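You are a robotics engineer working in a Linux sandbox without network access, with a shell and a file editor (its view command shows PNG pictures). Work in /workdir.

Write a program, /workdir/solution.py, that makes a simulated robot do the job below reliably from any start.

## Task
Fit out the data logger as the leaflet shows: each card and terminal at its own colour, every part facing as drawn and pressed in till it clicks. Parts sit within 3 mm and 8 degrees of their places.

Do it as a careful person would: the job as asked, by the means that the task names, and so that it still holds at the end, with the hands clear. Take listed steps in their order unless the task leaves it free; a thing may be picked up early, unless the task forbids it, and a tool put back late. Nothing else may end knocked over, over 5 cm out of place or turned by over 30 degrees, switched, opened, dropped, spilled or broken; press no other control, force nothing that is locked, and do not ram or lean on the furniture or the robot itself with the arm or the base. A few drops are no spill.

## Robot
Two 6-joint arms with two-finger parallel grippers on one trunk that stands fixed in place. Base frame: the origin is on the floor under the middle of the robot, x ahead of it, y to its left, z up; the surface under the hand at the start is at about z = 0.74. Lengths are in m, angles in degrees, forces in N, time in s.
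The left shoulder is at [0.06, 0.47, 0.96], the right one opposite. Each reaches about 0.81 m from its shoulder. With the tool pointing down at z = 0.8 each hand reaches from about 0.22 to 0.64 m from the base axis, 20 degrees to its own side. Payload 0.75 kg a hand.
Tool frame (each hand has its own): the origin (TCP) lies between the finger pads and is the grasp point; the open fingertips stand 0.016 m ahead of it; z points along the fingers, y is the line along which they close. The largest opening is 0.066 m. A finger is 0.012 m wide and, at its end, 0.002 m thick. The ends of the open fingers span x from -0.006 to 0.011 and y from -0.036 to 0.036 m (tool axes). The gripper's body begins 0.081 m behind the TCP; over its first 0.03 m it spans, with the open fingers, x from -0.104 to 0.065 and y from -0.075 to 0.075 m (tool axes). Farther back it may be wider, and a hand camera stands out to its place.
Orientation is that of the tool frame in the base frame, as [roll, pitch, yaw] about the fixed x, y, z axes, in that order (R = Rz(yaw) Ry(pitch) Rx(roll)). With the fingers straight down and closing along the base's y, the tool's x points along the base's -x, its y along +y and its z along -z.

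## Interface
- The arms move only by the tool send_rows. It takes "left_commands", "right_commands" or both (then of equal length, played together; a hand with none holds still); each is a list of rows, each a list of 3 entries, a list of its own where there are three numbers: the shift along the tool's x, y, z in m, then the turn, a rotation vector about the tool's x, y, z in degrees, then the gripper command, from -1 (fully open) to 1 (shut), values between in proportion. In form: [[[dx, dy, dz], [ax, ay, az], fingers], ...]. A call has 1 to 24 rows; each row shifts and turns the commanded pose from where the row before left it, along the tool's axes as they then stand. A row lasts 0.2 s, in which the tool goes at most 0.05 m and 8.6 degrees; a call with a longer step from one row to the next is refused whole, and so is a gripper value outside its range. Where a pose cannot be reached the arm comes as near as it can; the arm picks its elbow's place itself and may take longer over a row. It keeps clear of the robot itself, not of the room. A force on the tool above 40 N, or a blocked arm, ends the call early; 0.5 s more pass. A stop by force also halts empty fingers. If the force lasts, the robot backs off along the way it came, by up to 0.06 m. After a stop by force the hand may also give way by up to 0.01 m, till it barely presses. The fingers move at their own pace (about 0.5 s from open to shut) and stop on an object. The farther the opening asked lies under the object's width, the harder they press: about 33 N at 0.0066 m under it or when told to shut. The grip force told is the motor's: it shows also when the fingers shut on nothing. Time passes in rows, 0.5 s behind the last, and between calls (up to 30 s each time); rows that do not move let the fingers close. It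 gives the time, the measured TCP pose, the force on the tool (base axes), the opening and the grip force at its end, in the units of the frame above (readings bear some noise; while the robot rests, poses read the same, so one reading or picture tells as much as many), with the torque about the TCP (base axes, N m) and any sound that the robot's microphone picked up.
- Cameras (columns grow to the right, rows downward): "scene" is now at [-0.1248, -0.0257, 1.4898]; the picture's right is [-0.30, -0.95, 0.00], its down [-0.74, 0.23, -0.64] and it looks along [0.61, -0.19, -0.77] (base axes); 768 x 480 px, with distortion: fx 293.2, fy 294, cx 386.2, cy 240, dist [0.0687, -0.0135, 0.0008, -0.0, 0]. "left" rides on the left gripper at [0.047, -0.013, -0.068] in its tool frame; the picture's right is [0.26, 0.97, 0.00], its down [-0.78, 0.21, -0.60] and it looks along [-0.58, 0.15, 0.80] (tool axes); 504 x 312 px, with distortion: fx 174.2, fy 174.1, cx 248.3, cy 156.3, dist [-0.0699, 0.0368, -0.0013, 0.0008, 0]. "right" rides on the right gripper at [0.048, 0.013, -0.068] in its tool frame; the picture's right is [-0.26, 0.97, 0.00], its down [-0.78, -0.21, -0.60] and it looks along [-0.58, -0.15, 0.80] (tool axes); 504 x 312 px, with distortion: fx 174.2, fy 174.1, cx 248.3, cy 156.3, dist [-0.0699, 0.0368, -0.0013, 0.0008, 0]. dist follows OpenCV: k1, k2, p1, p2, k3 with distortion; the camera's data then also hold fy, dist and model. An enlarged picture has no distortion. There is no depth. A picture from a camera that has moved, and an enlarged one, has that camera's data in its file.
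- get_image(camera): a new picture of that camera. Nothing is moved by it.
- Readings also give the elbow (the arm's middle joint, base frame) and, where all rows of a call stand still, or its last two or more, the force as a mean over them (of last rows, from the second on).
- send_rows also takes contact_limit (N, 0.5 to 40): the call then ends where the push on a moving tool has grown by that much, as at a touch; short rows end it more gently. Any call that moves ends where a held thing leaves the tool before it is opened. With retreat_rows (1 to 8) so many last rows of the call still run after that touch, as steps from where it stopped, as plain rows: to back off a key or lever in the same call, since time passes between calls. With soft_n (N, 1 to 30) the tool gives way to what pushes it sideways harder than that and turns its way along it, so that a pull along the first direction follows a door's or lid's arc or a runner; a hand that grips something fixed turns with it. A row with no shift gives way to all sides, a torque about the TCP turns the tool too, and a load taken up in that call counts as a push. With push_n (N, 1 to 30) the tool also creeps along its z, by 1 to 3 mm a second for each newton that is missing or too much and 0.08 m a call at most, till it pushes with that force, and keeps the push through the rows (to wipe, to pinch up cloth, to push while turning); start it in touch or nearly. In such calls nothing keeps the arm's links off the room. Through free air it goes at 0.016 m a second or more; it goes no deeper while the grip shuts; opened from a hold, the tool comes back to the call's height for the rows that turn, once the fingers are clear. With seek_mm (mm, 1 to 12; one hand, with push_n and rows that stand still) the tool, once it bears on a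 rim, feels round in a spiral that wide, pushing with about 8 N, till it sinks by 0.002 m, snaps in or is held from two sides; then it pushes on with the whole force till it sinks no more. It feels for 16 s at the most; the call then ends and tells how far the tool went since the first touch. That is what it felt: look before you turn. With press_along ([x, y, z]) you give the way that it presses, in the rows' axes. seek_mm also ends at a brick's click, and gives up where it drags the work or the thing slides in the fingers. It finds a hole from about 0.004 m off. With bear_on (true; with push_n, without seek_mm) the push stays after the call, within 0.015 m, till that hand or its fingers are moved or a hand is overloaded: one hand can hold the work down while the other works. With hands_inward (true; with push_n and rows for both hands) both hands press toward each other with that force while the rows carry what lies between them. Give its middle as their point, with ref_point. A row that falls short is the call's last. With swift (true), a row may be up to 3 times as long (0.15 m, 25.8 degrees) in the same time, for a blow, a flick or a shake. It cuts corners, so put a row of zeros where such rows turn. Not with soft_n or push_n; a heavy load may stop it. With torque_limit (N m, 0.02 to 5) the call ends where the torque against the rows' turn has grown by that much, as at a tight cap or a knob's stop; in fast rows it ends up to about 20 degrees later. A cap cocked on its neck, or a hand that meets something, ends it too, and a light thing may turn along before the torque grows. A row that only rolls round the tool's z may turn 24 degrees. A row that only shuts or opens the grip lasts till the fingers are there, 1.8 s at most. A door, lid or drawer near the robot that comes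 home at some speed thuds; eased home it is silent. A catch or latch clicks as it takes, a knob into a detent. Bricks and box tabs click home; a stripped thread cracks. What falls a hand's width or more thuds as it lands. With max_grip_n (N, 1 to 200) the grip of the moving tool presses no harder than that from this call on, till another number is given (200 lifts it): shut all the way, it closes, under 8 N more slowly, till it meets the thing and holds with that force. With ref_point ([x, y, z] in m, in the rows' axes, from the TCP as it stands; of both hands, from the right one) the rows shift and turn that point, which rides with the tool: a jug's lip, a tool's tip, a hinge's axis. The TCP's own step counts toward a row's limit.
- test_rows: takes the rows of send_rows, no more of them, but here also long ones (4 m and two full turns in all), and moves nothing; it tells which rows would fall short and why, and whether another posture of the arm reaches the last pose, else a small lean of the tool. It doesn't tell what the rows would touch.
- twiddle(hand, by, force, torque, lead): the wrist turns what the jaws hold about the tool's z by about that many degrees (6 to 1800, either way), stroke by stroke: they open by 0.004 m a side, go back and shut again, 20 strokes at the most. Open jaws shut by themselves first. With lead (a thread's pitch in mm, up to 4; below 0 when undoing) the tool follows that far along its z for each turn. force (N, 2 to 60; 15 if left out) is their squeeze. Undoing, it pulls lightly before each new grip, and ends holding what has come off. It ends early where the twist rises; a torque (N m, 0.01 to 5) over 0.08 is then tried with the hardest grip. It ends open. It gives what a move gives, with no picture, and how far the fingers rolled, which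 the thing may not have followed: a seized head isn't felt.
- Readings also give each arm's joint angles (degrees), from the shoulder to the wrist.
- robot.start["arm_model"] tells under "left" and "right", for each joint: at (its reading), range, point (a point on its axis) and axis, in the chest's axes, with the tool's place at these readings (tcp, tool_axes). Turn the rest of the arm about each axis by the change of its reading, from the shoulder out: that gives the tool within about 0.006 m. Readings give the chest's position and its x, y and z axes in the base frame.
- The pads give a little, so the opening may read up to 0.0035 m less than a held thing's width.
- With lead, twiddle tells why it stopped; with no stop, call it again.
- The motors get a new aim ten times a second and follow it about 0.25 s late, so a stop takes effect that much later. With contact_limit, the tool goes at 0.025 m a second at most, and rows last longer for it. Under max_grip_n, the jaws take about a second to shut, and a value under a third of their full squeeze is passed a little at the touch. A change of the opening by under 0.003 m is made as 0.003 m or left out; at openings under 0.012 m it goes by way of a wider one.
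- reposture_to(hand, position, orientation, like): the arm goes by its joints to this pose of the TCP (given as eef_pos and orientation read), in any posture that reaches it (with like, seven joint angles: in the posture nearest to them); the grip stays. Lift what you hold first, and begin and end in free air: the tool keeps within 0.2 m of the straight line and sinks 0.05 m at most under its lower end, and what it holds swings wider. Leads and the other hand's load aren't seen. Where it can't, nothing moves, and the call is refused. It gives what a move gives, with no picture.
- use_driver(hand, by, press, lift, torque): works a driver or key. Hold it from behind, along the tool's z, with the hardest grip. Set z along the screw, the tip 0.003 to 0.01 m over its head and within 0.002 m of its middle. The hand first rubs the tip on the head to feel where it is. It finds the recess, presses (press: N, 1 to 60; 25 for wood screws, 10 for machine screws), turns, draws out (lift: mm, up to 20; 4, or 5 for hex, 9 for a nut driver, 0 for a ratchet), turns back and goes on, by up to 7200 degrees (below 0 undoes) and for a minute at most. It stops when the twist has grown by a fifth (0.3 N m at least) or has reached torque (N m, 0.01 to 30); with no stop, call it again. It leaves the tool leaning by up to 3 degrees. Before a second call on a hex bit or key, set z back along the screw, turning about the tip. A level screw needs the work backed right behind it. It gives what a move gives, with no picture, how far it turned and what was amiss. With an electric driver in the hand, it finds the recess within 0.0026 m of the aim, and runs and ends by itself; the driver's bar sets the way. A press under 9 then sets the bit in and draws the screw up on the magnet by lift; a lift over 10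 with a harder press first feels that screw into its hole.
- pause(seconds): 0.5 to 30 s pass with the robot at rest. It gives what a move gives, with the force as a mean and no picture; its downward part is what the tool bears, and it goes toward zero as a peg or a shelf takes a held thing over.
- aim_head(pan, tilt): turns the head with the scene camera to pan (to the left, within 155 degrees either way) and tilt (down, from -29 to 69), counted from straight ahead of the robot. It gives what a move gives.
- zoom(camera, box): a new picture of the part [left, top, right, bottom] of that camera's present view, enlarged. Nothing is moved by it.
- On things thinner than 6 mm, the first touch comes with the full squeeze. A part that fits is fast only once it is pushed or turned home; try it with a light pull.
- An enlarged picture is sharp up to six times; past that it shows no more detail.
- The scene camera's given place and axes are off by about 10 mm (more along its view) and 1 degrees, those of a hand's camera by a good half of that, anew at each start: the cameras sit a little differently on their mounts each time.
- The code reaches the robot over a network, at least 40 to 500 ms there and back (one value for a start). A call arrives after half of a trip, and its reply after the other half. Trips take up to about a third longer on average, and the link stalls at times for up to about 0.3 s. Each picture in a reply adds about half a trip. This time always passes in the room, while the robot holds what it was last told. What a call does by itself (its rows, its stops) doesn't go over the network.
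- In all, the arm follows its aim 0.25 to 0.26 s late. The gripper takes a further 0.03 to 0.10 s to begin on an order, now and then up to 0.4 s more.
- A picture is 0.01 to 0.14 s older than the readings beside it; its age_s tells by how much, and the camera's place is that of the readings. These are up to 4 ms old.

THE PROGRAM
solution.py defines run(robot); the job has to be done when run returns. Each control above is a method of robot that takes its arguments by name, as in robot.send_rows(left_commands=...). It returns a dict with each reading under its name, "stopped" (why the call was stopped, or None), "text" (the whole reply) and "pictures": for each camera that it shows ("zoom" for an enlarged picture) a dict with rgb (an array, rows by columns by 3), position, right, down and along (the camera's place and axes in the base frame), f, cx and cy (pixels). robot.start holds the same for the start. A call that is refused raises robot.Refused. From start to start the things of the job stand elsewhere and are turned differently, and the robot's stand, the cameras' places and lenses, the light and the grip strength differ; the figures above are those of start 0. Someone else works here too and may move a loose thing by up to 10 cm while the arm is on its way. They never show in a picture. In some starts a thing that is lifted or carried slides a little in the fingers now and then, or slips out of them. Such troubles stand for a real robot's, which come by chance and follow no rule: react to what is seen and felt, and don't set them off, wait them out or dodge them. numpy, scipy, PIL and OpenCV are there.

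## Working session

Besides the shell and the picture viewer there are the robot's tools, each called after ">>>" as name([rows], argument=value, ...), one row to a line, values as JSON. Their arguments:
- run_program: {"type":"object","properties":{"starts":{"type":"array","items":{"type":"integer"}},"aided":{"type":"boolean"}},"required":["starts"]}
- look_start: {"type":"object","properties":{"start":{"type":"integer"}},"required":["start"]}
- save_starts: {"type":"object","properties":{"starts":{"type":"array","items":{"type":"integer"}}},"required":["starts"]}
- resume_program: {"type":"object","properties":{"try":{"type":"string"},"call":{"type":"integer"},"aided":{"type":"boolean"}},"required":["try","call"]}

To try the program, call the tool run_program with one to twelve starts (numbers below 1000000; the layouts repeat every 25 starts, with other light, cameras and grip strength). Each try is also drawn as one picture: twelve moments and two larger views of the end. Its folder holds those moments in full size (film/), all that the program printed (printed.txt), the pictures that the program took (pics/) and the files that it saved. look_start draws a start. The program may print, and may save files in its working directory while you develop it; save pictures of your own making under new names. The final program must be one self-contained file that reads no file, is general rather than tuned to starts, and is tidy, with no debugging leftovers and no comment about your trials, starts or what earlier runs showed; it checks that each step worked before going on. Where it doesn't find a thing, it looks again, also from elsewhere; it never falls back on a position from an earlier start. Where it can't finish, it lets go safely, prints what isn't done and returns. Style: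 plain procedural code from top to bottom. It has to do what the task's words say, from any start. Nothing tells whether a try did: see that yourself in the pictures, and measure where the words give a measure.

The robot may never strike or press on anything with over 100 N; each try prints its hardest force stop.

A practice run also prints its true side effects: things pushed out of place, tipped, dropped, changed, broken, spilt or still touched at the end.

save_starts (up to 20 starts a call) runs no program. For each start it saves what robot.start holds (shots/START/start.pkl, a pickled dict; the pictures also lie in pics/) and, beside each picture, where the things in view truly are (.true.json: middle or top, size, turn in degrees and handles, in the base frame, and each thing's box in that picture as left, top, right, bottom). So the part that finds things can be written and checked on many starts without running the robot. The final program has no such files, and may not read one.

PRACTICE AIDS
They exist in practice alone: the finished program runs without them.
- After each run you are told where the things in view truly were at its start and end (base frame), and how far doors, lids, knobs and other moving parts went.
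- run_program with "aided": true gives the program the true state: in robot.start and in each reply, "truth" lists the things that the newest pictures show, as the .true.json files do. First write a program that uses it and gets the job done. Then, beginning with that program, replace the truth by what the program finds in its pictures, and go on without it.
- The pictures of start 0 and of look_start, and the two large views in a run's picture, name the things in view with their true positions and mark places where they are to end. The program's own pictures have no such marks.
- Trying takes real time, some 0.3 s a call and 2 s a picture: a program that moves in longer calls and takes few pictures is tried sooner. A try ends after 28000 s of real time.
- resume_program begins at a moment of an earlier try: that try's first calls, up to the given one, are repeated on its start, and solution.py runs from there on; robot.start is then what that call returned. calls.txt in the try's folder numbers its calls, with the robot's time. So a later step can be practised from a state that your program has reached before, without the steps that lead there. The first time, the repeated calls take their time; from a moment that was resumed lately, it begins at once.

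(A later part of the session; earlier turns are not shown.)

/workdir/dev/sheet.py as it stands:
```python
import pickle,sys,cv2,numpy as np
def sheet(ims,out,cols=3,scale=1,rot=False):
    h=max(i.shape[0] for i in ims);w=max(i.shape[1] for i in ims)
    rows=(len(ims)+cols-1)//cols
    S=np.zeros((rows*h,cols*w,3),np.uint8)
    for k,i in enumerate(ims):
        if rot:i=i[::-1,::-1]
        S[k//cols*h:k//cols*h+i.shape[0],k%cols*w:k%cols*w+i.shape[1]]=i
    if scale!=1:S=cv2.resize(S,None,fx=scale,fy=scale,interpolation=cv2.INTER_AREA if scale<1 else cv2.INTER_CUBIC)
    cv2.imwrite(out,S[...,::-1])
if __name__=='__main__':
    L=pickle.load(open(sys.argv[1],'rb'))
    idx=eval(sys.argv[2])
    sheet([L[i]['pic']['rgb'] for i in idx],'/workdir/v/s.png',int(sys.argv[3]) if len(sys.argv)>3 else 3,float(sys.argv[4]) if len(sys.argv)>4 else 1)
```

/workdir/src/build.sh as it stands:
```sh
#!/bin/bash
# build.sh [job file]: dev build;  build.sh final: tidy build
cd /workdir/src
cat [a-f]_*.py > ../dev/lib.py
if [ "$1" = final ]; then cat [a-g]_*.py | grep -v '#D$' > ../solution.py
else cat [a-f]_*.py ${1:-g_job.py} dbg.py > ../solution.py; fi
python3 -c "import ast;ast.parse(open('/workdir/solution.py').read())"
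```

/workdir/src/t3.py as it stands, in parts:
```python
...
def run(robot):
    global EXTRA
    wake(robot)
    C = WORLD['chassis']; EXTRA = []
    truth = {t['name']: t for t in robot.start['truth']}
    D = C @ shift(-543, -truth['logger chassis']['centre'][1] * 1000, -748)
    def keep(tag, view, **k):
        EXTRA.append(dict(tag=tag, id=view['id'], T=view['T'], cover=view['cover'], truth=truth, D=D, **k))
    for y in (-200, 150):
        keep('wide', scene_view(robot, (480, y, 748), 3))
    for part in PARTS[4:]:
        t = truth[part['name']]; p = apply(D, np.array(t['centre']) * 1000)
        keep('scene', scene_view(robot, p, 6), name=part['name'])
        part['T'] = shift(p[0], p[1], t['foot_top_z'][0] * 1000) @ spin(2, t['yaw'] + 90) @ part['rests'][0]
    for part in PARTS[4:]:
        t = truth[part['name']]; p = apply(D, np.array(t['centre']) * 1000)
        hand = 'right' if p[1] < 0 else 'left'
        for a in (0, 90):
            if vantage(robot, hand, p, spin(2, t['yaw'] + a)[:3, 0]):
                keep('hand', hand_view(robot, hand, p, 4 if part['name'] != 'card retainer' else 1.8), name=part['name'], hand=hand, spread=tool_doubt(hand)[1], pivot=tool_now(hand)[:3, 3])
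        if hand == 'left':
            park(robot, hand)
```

>>> run_program(starts=[1,5], aided=true)

```text
start 1: the program ran to its end; ended at 66 s after 46 calls; force stops 0; side effects: none; picture: runs/019_start1/film.png
truly, at the start (base frame, m): power card middle [0.543, 0.187, 0.785], turned -90.0 degrees; processor card middle [0.543, 0.267, 0.785], turned -90.0 degrees; input card middle [0.543, 0.147, 0.785], turned -90.0 degrees; memory card middle [0.543, 0.227, 0.785], turned -90.0 degrees; card retainer middle [0.652, -0.186, 0.753], turned -77.0 degrees; radio module middle [0.645, -0.318, 0.752], turned -79.0 degrees; two way terminal middle [0.435, -0.209, 0.754], turned -17.0 degrees; three way terminal middle [0.455, -0.064, 0.754], turned -84.0 degrees; four way terminal middle [0.438, -0.272, 0.754], turned 99.0 degrees; logger chassis middle [0.543, 0.005, 0.793], turned -90.0 degrees; logger assembly jig middle [0.535, 0.005, 0.755], turned -90.0 degrees; red work t-shirt middle [0.527, -0.462, 0.784], its own corners (two of the hem, then the upper outer ends) [[0.434, -0.47, 0.743], [0.537, -0.444, 0.742], [0.446, -0.587, 0.752], [0.459, -0.403, 0.741]], the middle of its top edge [0.636, -0.493, 0.744], 12% lying open
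truly, at the end (base frame, m): power card middle [0.543, 0.187, 0.785], turned -90.0 degrees; processor card middle [0.543, 0.267, 0.785], turned -90.0 degrees; input card middle [0.543, 0.147, 0.785], turned -90.0 degrees; memory card middle [0.543, 0.227, 0.785], turned -90.0 degrees; card retainer middle [0.652, -0.186, 0.753], turned -77.0 degrees; radio module middle [0.645, -0.318, 0.752], turned -79.0 degrees; two way terminal middle [0.435, -0.209, 0.754], turned -17.0 degrees; three way terminal middle [0.455, -0.064, 0.754], turned -84.0 degrees; four way terminal middle [0.535, -0.256, 0.754], turned 111.0 degrees; red work t-shirt middle [0.527, -0.462, 0.784], its own corners (two of the hem, then the upper outer ends) [[0.434, -0.47, 0.743], [0.537, -0.444, 0.742], [0.446, -0.587, 0.752], [0.459, -0.403, 0.741]], the middle of its top edge [0.636, -0.493, 0.744], 12% lying open; logger assembly jig middle [0.535, 0.005, 0.755], turned -90.0 degrees; logger chassis middle [0.543, 0.005, 0.793], turned -90.0 degrees
                                                                                                                                                                                                                                                                                                                                                                                                                                                                                                                                                                                                                                                                                                                                                                                                                                                                                                                                                                                                                                                                                                                                                                                                                                                                                                                                                                                                        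                                                                                                                                                                                                                                                                                                                                                                                                                                                                                                                                                                                                                                                                                                                                                                                                                                                                                                                                                                                                                                                                                                                                                                                          .

start 5: the program ran to its end; ended at 70 s after 46 calls; force stops 0; side effects: none; picture: runs/019_start5/film.png
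truly, at the start (base frame, m): power card middle [0.543, 0.137, 0.785], turned -90.0 degrees; processor card middle [0.543, 0.217, 0.785], turned -90.0 degrees; input card middle [0.543, 0.097, 0.785], turned -90.0 degrees; memory card middle [0.543, 0.177, 0.785], turned -90.0 degrees; card retainer middle [0.666, -0.269, 0.75], turned 100.0 degrees; radio module middle [0.52, -0.282, 0.76], turned 178.0 degrees; two way terminal middle [0.398, -0.217, 0.747], turned -39.0 degrees; three way terminal middle [0.436, -0.146, 0.754], turned 179.0 degrees; four way terminal middle [0.34, -0.211, 0.746], turned 88.0 degrees; logger chassis middle [0.543, -0.045, 0.793], turned -90.0 degrees; logger assembly jig middle [0.535, -0.045, 0.755], turned -90.0 degrees; red work t-shirt middle [0.527, -0.512, 0.784], its own corners (two of the hem, then the upper outer ends) [[0.433, -0.52, 0.743], [0.537, -0.494, 0.742], [0.446, -0.637, 0.752], [0.459, -0.453, 0.741]], the middle of its top edge [0.636, -0.544, 0.744], 12% lying open
truly, at the end (base frame, m): power card middle [0.543, 0.137, 0.785], turned -90.0 degrees; processor card middle [0.543, 0.217, 0.785], turned -90.0 degrees; input card middle [0.543, 0.097, 0.785], turned -90.0 degrees; memory card middle [0.543, 0.177, 0.785], turned -90.0 degrees; card retainer middle [0.666, -0.269, 0.75], turned 100.0 degrees; radio module middle [0.52, -0.282, 0.76], turned 178.0 degrees; two way terminal middle [0.398, -0.217, 0.747], turned -39.0 degrees; three way terminal middle [0.436, -0.146, 0.754], turned 179.0 degrees; four way terminal middle [0.34, -0.211, 0.746], turned 88.0 degrees; logger assembly jig middle [0.535, -0.045, 0.755], turned -90.0 degrees; logger chassis middle [0.543, -0.045, 0.793], turned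 -90.0 degrees; red work t-shirt middle [0.527, -0.512, 0.784], its own corners (two of the hem, then the upper outer ends) [[0.433, -0.52, 0.743], [0.537, -0.494, 0.742], [0.446, -0.637, 0.752], [0.459, -0.453, 0.741]], the middle of its top edge [0.636, -0.544, 0.744], 12% lying open
                                                                                                                                                                                                                                                                                                                                                                                                                                                                                                                                                                                                                                                                                                                                                                                                                                                                                                                                                                                                                                                                                                                                                                                                                                                                                                                                                                                                                                                                                                                                                                                                                                                                                                                                                                                                                                                                                                                                                                                                                                                                                                                                                                                                 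                                                                                                                                                                                                                                                                                                                                                                                                 .
```

```bash
cd /workdir/dev; cat > ex.py <<'E'
import pickle,sys,glob,cv2,numpy as np
from sheet import sheet
def load(run,start):
    d=pickle.load(open(f'/workdir/runs/{int(run):03d}_start{start}/log.pkl','rb'))
    for v in d['VIEWS'].values():v['rgb']=cv2.imdecode(v['rgb'],1)
    return d
def crop(im,w,h):
    H,W=im.shape[:2];return im[max(H//2-h//2,0):H//2+h//2,max(W//2-w//2,0):W//2+w//2]
if __name__=='__main__':
    ims=[]
    for s in eval(sys.argv[2]):
        d=load(sys.argv[1],s)
        ims+=[crop(d['VIEWS'][e['id']]['rgb'],380,312) for e in d['EXTRA'] if e['tag']=='hand']
    sheet(ims,'/workdir/v/s.png',5)
E
python3 ex.py 19 "[1,5]"; grep -h -E "travel|stop|cpu" ../runs/019_start1/printed.txt | cut -c1-150
```

```text
  travel left [  46.   23.   92.  -41.   29. -124.] lift 0 short 0
  travel left [ -4. -21. 118.  -2.  83.  -6.] lift 0 short 0
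  travel right [  46.   23.   92.  -41.   29. -124.] lift 0 short 0
  travel right [ -2. -21. 117.  -0.  84.  -2.] lift 0 short 0
  travel right [ 15.  48.  72.  32.  43. -66.] lift 5 short 0
  travel right [25. 49. 63.  2. 54. -7.] lift 0 short 0
  travel right [ 25.  52.  57. -15.  67.  75.] lift 0 short 0
  travel right [ 25.  39.  92. -38.  32.  69.] lift 0 short 0
  travel right [ 41.  18. 120. -13.  29.  36.] lift 5 short 0
  travel right [ 31.  18. 121.   8.  27. -21.] lift 0 short 0
  travel right [ 42.  33.  93.   7.  40. -23.] lift 5 short 0
  travel right [46. 32. 95. -0. 39.  0.] lift 0 short 0
  travel right [ 43.  26. 106. -20.  49. 101.] lift 0 short 0
  travel right [ 26.  13. 128.   3.  24.  -7.] lift 0 short 0
cpu 6 pictures 24
```

View /workdir/v/s.png

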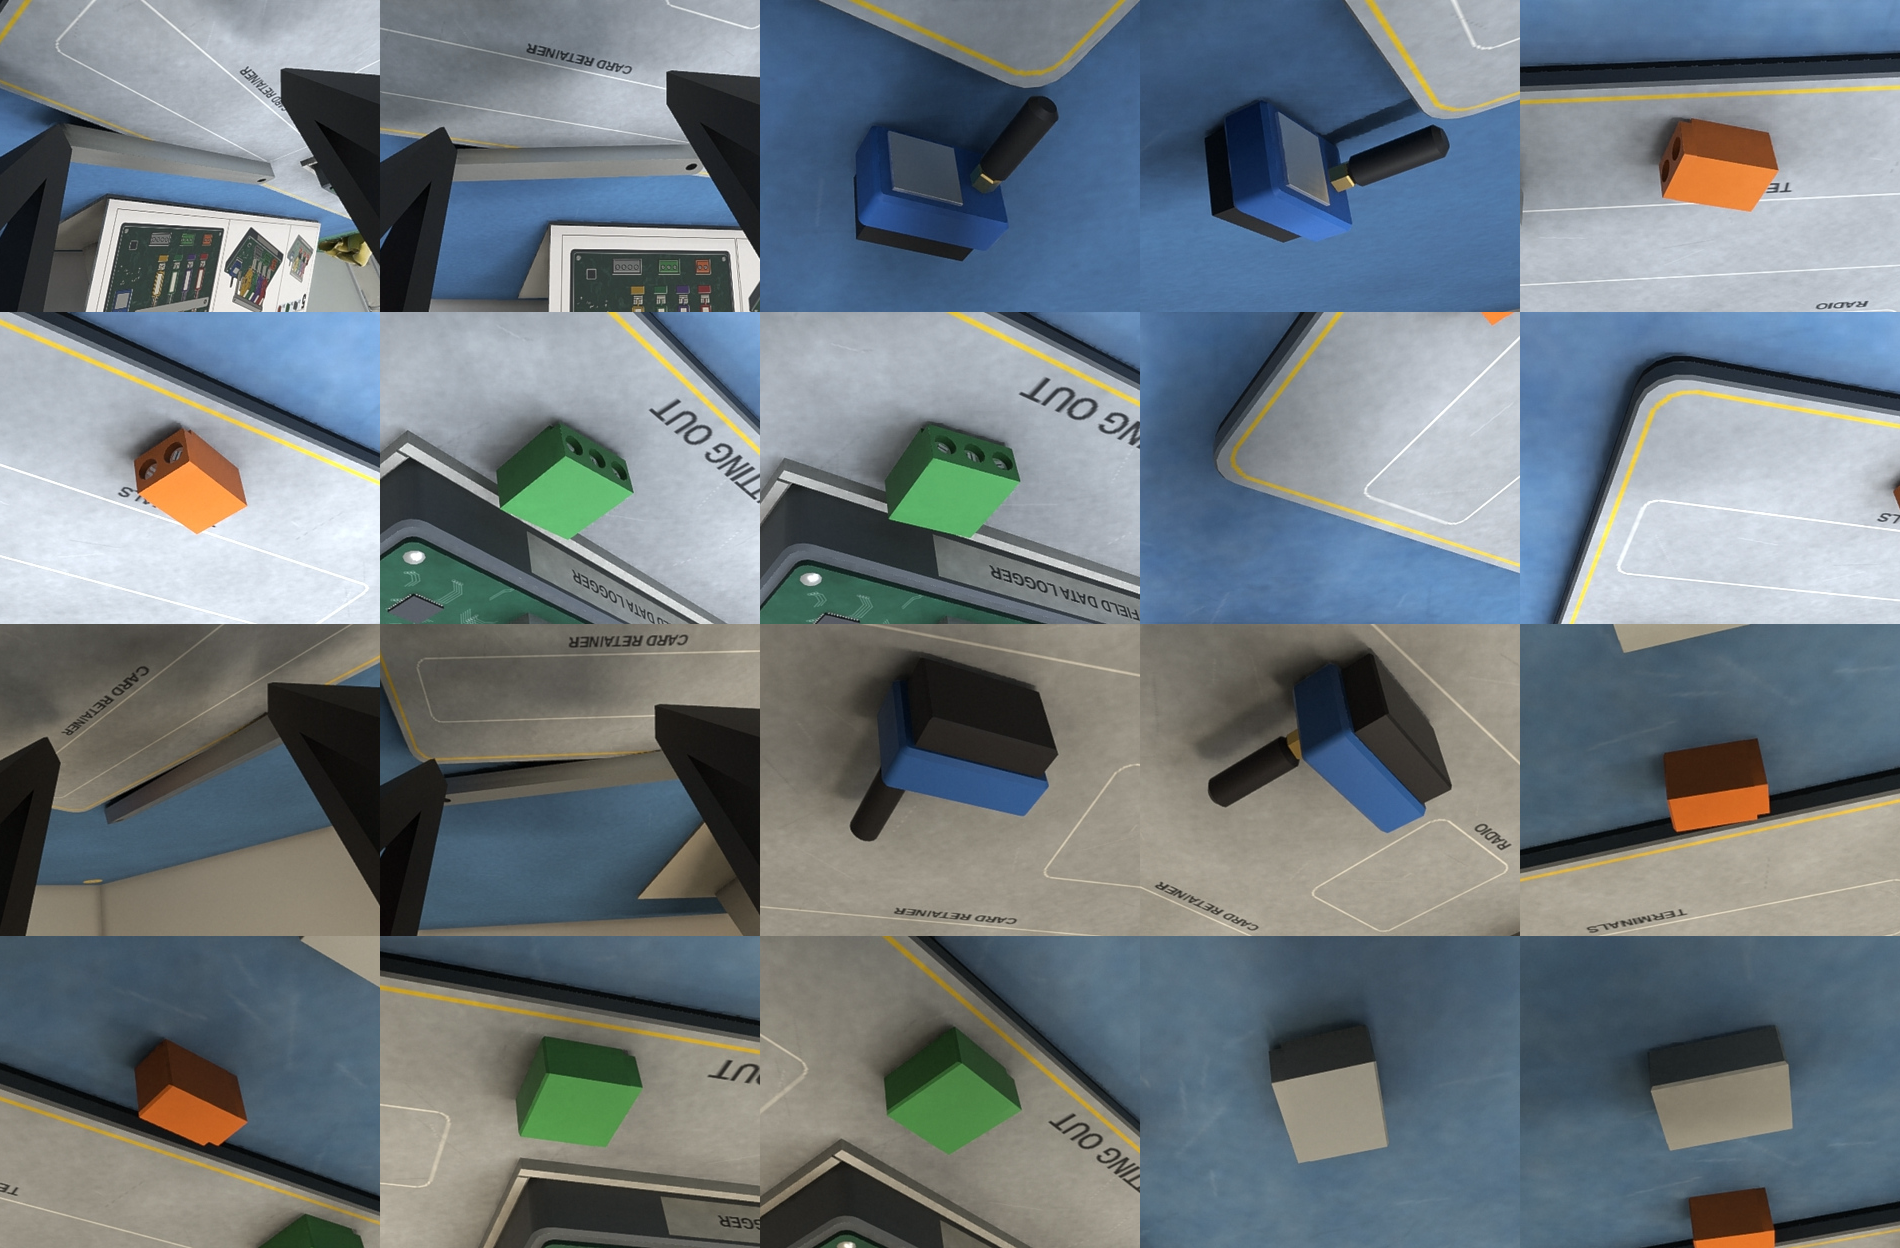

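```bash
cd /workdir/src; sed -i "s/spin(2, t\['yaw'\] + a)\[:3, 0\]):/spin(2, t['yaw'] + a)[:3, 0], 1.7 if part['name'] == 'card retainer' else 1):/; s/else 1.8)/else 2.5)/" t3.py; ./build.sh t3.py
```

```text
(no output)
```

>>> run_program(starts=[0,2,3,4,6,7,8,10], aided=true)

```text
start 0: the program ran to its end; ended at 76 s after 46 calls; force stops 0; side effects: none; picture: runs/020_start0/film.png
truly, at the start (base frame, m): power card middle [0.543, 0.137, 0.785], turned -90.0 degrees; processor card middle [0.543, 0.217, 0.785], turned -90.0 degrees; input card middle [0.543, 0.097, 0.785], turned -90.0 degrees; memory card middle [0.543, 0.177, 0.785], turned -90.0 degrees; card retainer middle [0.563, -0.31, 0.753], turned -121.0 degrees; radio module middle [0.524, -0.189, 0.76], turned 52.0 degrees; two way terminal middle [0.266, -0.13, 0.746], turned -87.0 degrees; three way terminal middle [0.428, -0.148, 0.754], turned 142.0 degrees; four way terminal middle [0.443, -0.279, 0.754], turned 50.0 degrees; red work t-shirt middle [0.527, -0.512, 0.784], its own corners (two of the hem, then the upper outer ends) [[0.433, -0.52, 0.743], [0.537, -0.494, 0.742], [0.446, -0.637, 0.752], [0.459, -0.453, 0.741]], the middle of its top edge [0.636, -0.544, 0.744], 12% lying open; logger chassis middle [0.543, -0.045, 0.793], turned -90.0 degrees; logger assembly jig middle [0.535, -0.045, 0.755], turned -90.0 degrees; yellow bench cloth middle [0.738, 0.645, 0.764], its own corners [[0.802, 0.673, 0.742], [0.807, 0.585, 0.761], [0.679, 0.571, 0.754], [0.803, 0.756, 0.741]], 17% lying open
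truly, at the end (base frame, m): power card middle [0.543, 0.137, 0.785], turned -90.0 degrees; processor card middle [0.543, 0.217, 0.785], turned -90.0 degrees; input card middle [0.543, 0.097, 0.785], turned -90.0 degrees; memory card middle [0.543, 0.177, 0.785], turned -90.0 degrees; card retainer middle [0.563, -0.31, 0.753], turned -121.0 degrees; radio module middle [0.524, -0.189, 0.76], turned 52.0 degrees; two way terminal middle [0.266, -0.13, 0.746], turned -87.0 degrees; three way terminal middle [0.428, -0.148, 0.754], turned 142.0 degrees; four way terminal middle [0.443, -0.279, 0.754], turned 50.0 degrees; red work t-shirt middle [0.527, -0.512, 0.784], its own corners (two of the hem, then the upper outer ends) [[0.433, -0.52, 0.743], [0.537, -0.494, 0.742], [0.446, -0.637, 0.752], [0.459, -0.453, 0.741]], the middle of its top edge [0.636, -0.544, 0.744], 12% lying open; logger assembly jig middle [0.535, -0.045, 0.755], turned -90.0 degrees; logger chassis middle [0.543, -0.045, 0.793], turned -90.0 degrees
                                                                                                                                                                                                                                                                                                                                                                                                                                                                                                                                                                                                                                                                                                                                                                                                                                                                                                                                                                                                                                                                                                                                                                                                                                                                                                                                                                                                          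                                                                                                                                                                                                                                                                                                                                                                                                                                                                                                                                                                                                                                                                                                                                                                                                                                                                                                                                                                                                                                                                                                                                                                                        .

start 2: the program ran to its end; ended at 81 s after 47 calls; force stops 0; side effects: none; picture: runs/020_start2/film.png
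truly, at the start (base frame, m): power card middle [0.543, 0.187, 0.785], turned -90.0 degrees; processor card middle [0.543, 0.267, 0.785], turned -90.0 degrees; input card middle [0.543, 0.147, 0.785], turned -90.0 degrees; memory card middle [0.543, 0.227, 0.785], turned -90.0 degrees; card retainer middle [0.643, -0.235, 0.753], turned 178.0 degrees; radio module middle [0.435, 0.116, 0.76], turned -34.0 degrees; two way terminal middle [0.456, -0.119, 0.754], turned -101.0 degrees; three way terminal middle [0.421, -0.092, 0.754], turned 76.0 degrees; four way terminal middle [0.458, -0.236, 0.754], turned -73.0 degrees; red work t-shirt middle [0.527, -0.462, 0.784], its own corners (two of the hem, then the upper outer ends) [[0.433, -0.47, 0.743], [0.537, -0.444, 0.742], [0.446, -0.587, 0.752], [0.459, -0.403, 0.741]], the middle of its top edge [0.636, -0.494, 0.744], 12% lying open; logger chassis middle [0.543, 0.005, 0.793], turned -90.0 degrees; logger assembly jig middle [0.535, 0.005, 0.755], turned -90.0 degrees
truly, at the end (base frame, m): power card middle [0.543, 0.187, 0.785], turned -90.0 degrees; processor card middle [0.543, 0.267, 0.785], turned -90.0 degrees; input card middle [0.543, 0.147, 0.785], turned -90.0 degrees; memory card middle [0.543, 0.227, 0.785], turned -90.0 degrees; card retainer middle [0.643, -0.235, 0.753], turned 178.0 degrees; radio module middle [0.435, 0.116, 0.76], turned -34.0 degrees; two way terminal middle [0.456, -0.119, 0.754], turned -101.0 degrees; three way terminal middle [0.421, -0.092, 0.754], turned 76.0 degrees; four way terminal middle [0.458, -0.236, 0.754], turned -73.0 degrees; red work t-shirt middle [0.527, -0.462, 0.784], its own corners (two of the hem, then the upper outer ends) [[0.433,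 -0.47, 0.743], [0.537, -0.444, 0.742], [0.446, -0.587, 0.752], [0.459, -0.403, 0.741]], the middle of its top edge [0.636, -0.494, 0.744], 12% lying open; logger chassis middle [0.543, 0.005, 0.793], turned -90.0 degrees; logger assembly jig middle [0.535, 0.005, 0.755], turned -90.0 degrees
                                                                                                                                                                                                                                                                                                                                                                                                                                                                                                                                                                                                                                                                                                                                                                                                                                                                                                                                                                                                                                                                                                                                                                                                                                                                                                                                                                                                                                                                                                                                                                                                                                                                                                                                                                                                                                                                                                                                                                                                                                                                                                                                                                                          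                                                                                                                                                                                                                                                                                                                                                                                                        .

start 3: the program ran to its end; ended at 59 s after 42 calls; force stops 0; side effects: none; picture: runs/020_start3/film.png
truly, at the start (base frame, m): power card middle [0.543, 0.137, 0.785], turned -90.0 degrees; processor card middle [0.543, 0.217, 0.785], turned -90.0 degrees; input card middle [0.543, 0.097, 0.785], turned -90.0 degrees; memory card middle [0.543, 0.177, 0.785], turned -90.0 degrees; card retainer middle [0.597, -0.302, 0.753], turned -153.0 degrees; radio module middle [0.683, -0.072, 0.764], turned 4.0 degrees; two way terminal middle [0.453, -0.251, 0.754], turned 16.0 degrees; three way terminal middle [0.423, -0.215, 0.754], turned -102.0 degrees; four way terminal middle [0.43, -0.334, 0.754], turned -45.0 degrees; red work t-shirt middle [0.527, -0.512, 0.784], its own corners (two of the hem, then the upper outer ends) [[0.433, -0.52, 0.743], [0.537, -0.494, 0.742], [0.446, -0.637, 0.752], [0.459, -0.453, 0.741]], the middle of its top edge [0.636, -0.544, 0.744], 12% lying open; logger chassis middle [0.543, -0.045, 0.793], turned -90.0 degrees; logger assembly jig middle [0.535, -0.045, 0.755], turned -90.0 degrees
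truly, at the end (base frame, m): power card middle [0.543, 0.137, 0.785], turned -90.0 degrees; processor card middle [0.543, 0.217, 0.785], turned -90.0 degrees; input card middle [0.543, 0.097, 0.785], turned -90.0 degrees; memory card middle [0.543, 0.177, 0.785], turned -90.0 degrees; card retainer middle [0.597, -0.302, 0.753], turned -153.0 degrees; radio module middle [0.683, -0.072, 0.764], turned 4.0 degrees; two way terminal middle [0.453, -0.251, 0.754], turned 16.0 degrees; three way terminal middle [0.423, -0.215, 0.754], turned -102.0 degrees; four way terminal middle [0.43, -0.334, 0.754], turned -45.0 degrees; red work t-shirt middle [0.527, -0.512, 0.784], its own corners (two of the hem, then the upper outer ends) [[0.433, -0.52, 0.743], [0.537, -0.494, 0.742], [0.446, -0.637, 0.752], [0.459, -0.453, 0.741]], the middle of its top edge [0.636, -0.544, 0.744], 12% lying open; logger assembly jig middle [0.535, -0.045, 0.755], turned -90.0 degrees; logger chassis middle [0.543, -0.045, 0.793], turned -90.0 degrees
                                                                                                                                                                                                                                                                                                                                                                                                                                                                                                                                                                                                                                                                                                                                                                                                                                                                                                                                                                                                                                                                                                                                                                                                                                                                                                                                                                                                        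                                                                                                                                                                                                                                                                                                                                                                                                                                                                                                                                                                                                                                                                                                                                                                                                                                                                                                                                                                                                                                                                                                                                                                                          .

start 4: the program ran to its end; ended at 70 s after 47 calls; force stops 0; side effects: none; picture: runs/020_start4/film.png
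truly, at the start (base frame, m): power card middle [0.543, 0.187, 0.785], turned -90.0 degrees; processor card middle [0.543, 0.267, 0.785], turned -90.0 degrees; input card middle [0.543, 0.147, 0.785], turned -90.0 degrees; memory card middle [0.543, 0.227, 0.785], turned -90.0 degrees; card retainer middle [0.595, -0.227, 0.753], turned -38.0 degrees; radio module middle [0.392, 0.098, 0.764], turned 160.0 degrees; two way terminal middle [0.448, -0.211, 0.754], turned -112.0 degrees; three way terminal middle [0.418, -0.129, 0.754], turned 56.0 degrees; four way terminal middle [0.431, -0.265, 0.754], turned -175.0 degrees; logger chassis middle [0.543, 0.005, 0.793], turned -90.0 degrees; logger assembly jig middle [0.535, 0.005, 0.755], turned -90.0 degrees
truly, at the end (base frame, m): power card middle [0.543, 0.187, 0.785], turned -90.0 degrees; processor card middle [0.543, 0.267, 0.785], turned -90.0 degrees; input card middle [0.543, 0.147, 0.785], turned -90.0 degrees; memory card middle [0.543, 0.227, 0.785], turned -90.0 degrees; card retainer middle [0.595, -0.227, 0.753], turned -38.0 degrees; radio module middle [0.392, 0.098, 0.764], turned 160.0 degrees; two way terminal middle [0.448, -0.211, 0.754], turned -112.0 degrees; three way terminal middle [0.418, -0.129, 0.754], turned 56.0 degrees; four way terminal middle [0.431, -0.265, 0.754], turned -175.0 degrees; logger assembly jig middle [0.535, 0.005, 0.755], turned -90.0 degrees; logger chassis middle [0.543, 0.005, 0.793], turned -90.0 degrees; red work t-shirt middle [0.527, -0.462, 0.784], its own corners (two of the hem, then the upper outer ends) [[0.433, -0.47, 0.743], [0.537, -0.444, 0.742], [0.446, -0.587, 0.752], [0.459, -0.403, 0.741]], the middle of its top edge [0.636, -0.494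, 0.744], 12% lying open
                                                                                                                                                                                                                                                                                                                                                                                                                                                                                                                                                                                                                                                                                                                                                                                                                                                                                                                                                                                                                                                                                                                                                                                                                                                                                                                                                                                                                                                                                                                                                                                                                                                                                                                                                                                                                                                                                                                                                                                                                                                                                                                                                                                                                                                                                                                                                                                                                                                                       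                                                                                                                           .

start 6: the program ran to its end; ended at 83 s after 47 calls; force stops 0; side effects: none; picture: runs/020_start6/film.png
truly, at the start (base frame, m): power card middle [0.543, 0.187, 0.785], turned -90.0 degrees; processor card middle [0.543, 0.267, 0.785], turned -90.0 degrees; input card middle [0.543, 0.147, 0.785], turned -90.0 degrees; memory card middle [0.543, 0.227, 0.785], turned -90.0 degrees; card retainer middle [0.632, -0.267, 0.753], turned -12.0 degrees; radio module middle [0.416, 0.094, 0.76], turned -81.0 degrees; two way terminal middle [0.456, -0.129, 0.754], turned -94.0 degrees; three way terminal middle [0.427, -0.078, 0.754], turned 66.0 degrees; four way terminal middle [0.511, -0.242, 0.754], turned 18.0 degrees; logger chassis middle [0.543, 0.005, 0.793], turned -90.0 degrees; logger assembly jig middle [0.535, 0.005, 0.755], turned -90.0 degrees
truly, at the end (base frame, m): power card middle [0.543, 0.187, 0.785], turned -90.0 degrees; processor card middle [0.543, 0.267, 0.785], turned -90.0 degrees; input card middle [0.543, 0.147, 0.785], turned -90.0 degrees; memory card middle [0.543, 0.227, 0.785], turned -90.0 degrees; card retainer middle [0.632, -0.267, 0.753], turned -12.0 degrees; radio module middle [0.416, 0.094, 0.76], turned -81.0 degrees; two way terminal middle [0.456, -0.129, 0.754], turned -94.0 degrees; three way terminal middle [0.427, -0.078, 0.754], turned 66.0 degrees; four way terminal middle [0.511, -0.242, 0.754], turned 18.0 degrees; logger chassis middle [0.543, 0.005, 0.793], turned -90.0 degrees; logger assembly jig middle [0.535, 0.005, 0.755], turned -90.0 degrees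; red work t-shirt middle [0.527, -0.462, 0.784], its own corners (two of the hem, then the upper outer ends) [[0.433, -0.47, 0.743], [0.537, -0.444, 0.742], [0.446, -0.587, 0.752], [0.459, -0.403, 0.741]], the middle of its top edge [0.636, -0.494, 0.744], 12% lying open; data logger leaflet middle [0.825, -0.02, 0.873], turned -89.0 degrees
                                                                                                                                                                                                                                                                                                                                                                                                                                                                                                                                                                                                                                                                                                                                                                                                                                                                                                                                                                                                                                                                                                                                                                                                                                                                                                                                                                                                                                                                                                                                                                                                                                                                                                                                                                                                                                                                                                                                                                                                                                                                                                                                       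                                                                                                                                                                                                                                                                                                                                                                                                                                                           .

start 7: the program ran to its end; ended at 69 s after 46 calls; force stops 0; side effects: none; picture: runs/020_start7/film.png
truly, at the start (base frame, m): power card middle [0.543, 0.087, 0.785], turned -90.0 degrees; processor card middle [0.543, 0.167, 0.785], turned -90.0 degrees; input card middle [0.543, 0.047, 0.785], turned -90.0 degrees; memory card middle [0.543, 0.127, 0.785], turned -90.0 degrees; card retainer middle [0.535, -0.362, 0.753], turned 88.0 degrees; radio module middle [0.565, -0.238, 0.76], turned 56.0 degrees; two way terminal middle [0.449, -0.347, 0.754], turned 19.0 degrees; three way terminal middle [0.505, -0.264, 0.754], turned -70.0 degrees; four way terminal middle [0.404, -0.391, 0.751], turned 68.0 degrees; red work t-shirt middle [0.527, -0.562, 0.784], its own corners (two of the hem, then the upper outer ends) [[0.433, -0.57, 0.743], [0.537, -0.544, 0.742], [0.446, -0.687, 0.752], [0.459, -0.503, 0.741]], the middle of its top edge [0.636, -0.594, 0.744], 12% lying open; logger chassis middle [0.543, -0.095, 0.793], turned -90.0 degrees; logger assembly jig middle [0.535, -0.095, 0.755], turned -90.0 degrees
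truly, at the end (base frame, m): power card middle [0.543, 0.087, 0.785], turned -90.0 degrees; processor card middle [0.543, 0.167, 0.785], turned -90.0 degrees; input card middle [0.543, 0.047, 0.785], turned -90.0 degrees; memory card middle [0.543, 0.127, 0.785], turned -90.0 degrees; card retainer middle [0.535, -0.362, 0.753], turned 88.0 degrees; radio module middle [0.565, -0.238, 0.76], turned 56.0 degrees; two way terminal middle [0.449, -0.347, 0.754], turned 19.0 degrees; three way terminal middle [0.505, -0.264, 0.754], turned -70.0 degrees; four way terminal middle [0.404, -0.391, 0.751], turned 68.0 degrees; red work t-shirt middle [0.527, -0.562, 0.784], its own corners (two of the hem, then the upper outer ends) [[0.433, -0.57, 0.743], [0.537, -0.544, 0.742], [0.446, -0.687, 0.752], [0.459, -0.503, 0.741]], the middle of its top edge [0.636, -0.594, 0.744], 12% lying open; logger assembly jig middle [0.535, -0.095, 0.755], turned -90.0 degrees; logger chassis middle [0.543, -0.095, 0.793], turned -90.0 degrees
                                                                                                                                                                                                                                                                                                                                                                                                                                                                                                                                                                                                                                                                                                                                                                                                                                                                                                                                                                                                                                                                                                                                                                                                                                                                                                                                                                                                           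                                                                                                                                                                                                                                                                                                                                                                                                                                                                                                                                                                                                                                                                                                                                                                                                                                                                                                                                                                                                                                                                                                                                                                                       .

start 8: the program ran to its end; ended at 67 s after 46 calls; force stops 0; side effects: none; picture: runs/020_start8/film.png
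truly, at the start (base frame, m): power card middle [0.543, 0.137, 0.785], turned -90.0 degrees; processor card middle [0.543, 0.217, 0.785], turned -90.0 degrees; input card middle [0.543, 0.097, 0.785], turned -90.0 degrees; memory card middle [0.543, 0.177, 0.785], turned -90.0 degrees; card retainer middle [0.585, -0.195, 0.753], turned 164.0 degrees; radio module middle [0.67, -0.278, 0.752], turned 45.0 degrees; two way terminal middle [0.515, -0.291, 0.754], turned -13.0 degrees; three way terminal middle [0.365, -0.165, 0.746], turned -106.0 degrees; four way terminal middle [0.398, -0.309, 0.75], turned -21.0 degrees; logger chassis middle [0.543, -0.045, 0.793], turned -90.0 degrees; logger assembly jig middle [0.535, -0.045, 0.755], turned -90.0 degrees; red work t-shirt middle [0.527, -0.512, 0.784], its own corners (two of the hem, then the upper outer ends) [[0.434, -0.52, 0.743], [0.537, -0.494, 0.742], [0.446, -0.637, 0.752], [0.459, -0.453, 0.741]], the middle of its top edge [0.636, -0.543, 0.744], 12% lying open
truly, at the end (base frame, m): power card middle [0.543, 0.137, 0.785], turned -90.0 degrees; processor card middle [0.543, 0.217, 0.785], turned -90.0 degrees; input card middle [0.543, 0.097, 0.785], turned -90.0 degrees; memory card middle [0.543, 0.177, 0.785], turned -90.0 degrees; card retainer middle [0.585, -0.195, 0.753], turned 164.0 degrees; radio module middle [0.67, -0.278, 0.752], turned 45.0 degrees; two way terminal middle [0.515, -0.291, 0.754], turned -13.0 degrees; three way terminal middle [0.365, -0.165, 0.746], turned -106.0 degrees; four way terminal middle [0.398, -0.309, 0.75], turned -21.0 degrees; red work t-shirt middle [0.527, -0.512, 0.784], its own corners (two of the hem, then the upper outer ends) [[0.434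, -0.52, 0.743], [0.537, -0.494, 0.742], [0.446, -0.637, 0.752], [0.459, -0.453, 0.741]], the middle of its top edge [0.636, -0.543, 0.744], 12% lying open; logger assembly jig middle [0.535, -0.045, 0.755], turned -90.0 degrees; logger chassis middle [0.543, -0.045, 0.793], turned -90.0 degrees
                                                                                                                                                                                                                                                                                                                                                                                                                                                                                                                                                                                                                                                                                                                                                                                                                                                                                                                                                                                                                                                                                                                                                                                                                                                                                                                                                                                                                                                                                                                                                                                                                                                                                                                                                                                                                                                                                                                                                                                                                                                                                                                                                                                       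                                                                                                                                                                                                                                                                                                                                                                                                           .

start 10: the program ran to its end; ended at 90 s after 47 calls; force stops 0; side effects: none; picture: runs/020_start10/film.png
truly, at the start (base frame, m): power card middle [0.543, 0.187, 0.785], turned -90.0 degrees; processor card middle [0.543, 0.267, 0.785], turned -90.0 degrees; input card middle [0.543, 0.147, 0.785], turned -90.0 degrees; memory card middle [0.543, 0.227, 0.785], turned -90.0 degrees; card retainer middle [0.528, -0.284, 0.753], turned -102.0 degrees; radio module middle [0.436, 0.091, 0.76], turned 88.0 degrees; two way terminal middle [0.427, -0.245, 0.754], turned 66.0 degrees; three way terminal middle [0.501, -0.124, 0.754], turned -64.0 degrees; four way terminal middle [0.467, -0.282, 0.754], turned -23.0 degrees; red work t-shirt middle [0.527, -0.462, 0.784], its own corners (two of the hem, then the upper outer ends) [[0.434, -0.47, 0.743], [0.537, -0.444, 0.742], [0.446, -0.587, 0.752], [0.459, -0.403, 0.741]], the middle of its top edge [0.636, -0.493, 0.744], 12% lying open; logger chassis middle [0.543, 0.005, 0.793], turned -90.0 degrees; logger assembly jig middle [0.535, 0.005, 0.755], turned -90.0 degrees
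truly, at the end (base frame, m): power card middle [0.543, 0.187, 0.785], turned -90.0 degrees; processor card middle [0.543, 0.267, 0.785], turned -90.0 degrees; input card middle [0.543, 0.147, 0.785], turned -90.0 degrees; memory card middle [0.543, 0.227, 0.785], turned -90.0 degrees; card retainer middle [0.528, -0.284, 0.753], turned -102.0 degrees; radio module middle [0.436, 0.091, 0.76], turned 88.0 degrees; two way terminal middle [0.427, -0.245, 0.754], turned 66.0 degrees; three way terminal middle [0.501, -0.124, 0.754], turned -64.0 degrees; four way terminal middle [0.467, -0.282, 0.754], turned -23.0 degrees; red work t-shirt middle [0.527, -0.462, 0.784], its own corners (two of the hem, then the upper outer ends) [[0.434, -0.47, 0.743], [0.537, -0.444, 0.742], [0.446, -0.587, 0.752], [0.459, -0.403, 0.741]], the middle of its top edge [0.636, -0.493, 0.744], 12% lying open; logger chassis middle [0.543, 0.005, 0.793], turned -90.0 degrees; logger assembly jig middle [0.535, 0.005, 0.755], turned -90.0 degrees; data logger leaflet middle [0.814, -0.086, 0.873], turned -93.0 degrees
                                                                                                                                                                                                                                                                                                                                                                                                                                                                                                                                                                                                                                                                                                                                                                                                                                                                                                                                                                                                                                                                                                                                                                                                                                                                                                                                  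                                                                                                                                                                                                                                                                                                                                                                                                                                                                                                                                                                                                                                                                                                                                                                                                                                                                                                                                                                                                                                                                                                                                                                                                                                                                .
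```

```bash
cd /workdir; ls; ls src dev runs; wc -l src/*.py; cat src/build.sh
```

```text
dev
pics
runs
shots
solution.py
src
start0
v
dev:
base0.py
c1.py
c2.py
c3.py
dv.py
e1.py
e2.py
e3.py
e4.py
e5.py
e6.py
ex.py
f0.pkl
g0.pkl
geo.py
groups.pkl
kin.py
kin0.py
lib.py
lib0.py
m1.py
m2.py
m3.py
m4.pkl
m4.py
m5.py
m6.py
mk.sh
sheet.py
show.py
tri0.py
x1.py
x2.py
x3.py
x4.py
x5.py
x6.py
x7.py
xb.py

runs:
002_start1
003_start0
004_start0
005_start0
006_start0
007_start0
008_start0
009_start0
010_start0
011_start0
012_start0
013_start0
014_start0
015_start0
016_start0
017_start0
018_start1
018_start5
019_start1
019_start5
020_start0
020_start10
020_start2
020_start3
020_start4
020_start6
020_start7
020_start8

src:
a_shapes.py
b_things.py
build.sh
c_vision.py
d_arms.py
dbg.py
e_see.py
f_plan.py
t0.py
t1.py
t2.py
t3.py
  145 src/a_shapes.py
  114 src/b_things.py
  159 src/c_vision.py
  221 src/d_arms.py
   31 src/dbg.py
  120 src/e_see.py
  154 src/f_plan.py
   18 src/t0.py
   59 src/t1.py
   55 src/t2.py
   40 src/t3.py
 1116 total
#!/bin/bash
# build.sh [job file]: dev build;  build.sh final: tidy build
cd /workdir/src
cat [a-f]_*.py > ../dev/lib.py
if [ "$1" = final ]; then cat [a-g]_*.py | grep -v '#D$' > ../solution.py
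else cat [a-f]_*.py ${1:-g_job.py} dbg.py > ../solution.py; fi
python3 -c "import ast;ast.parse(open('/workdir/solution.py').read())"
```

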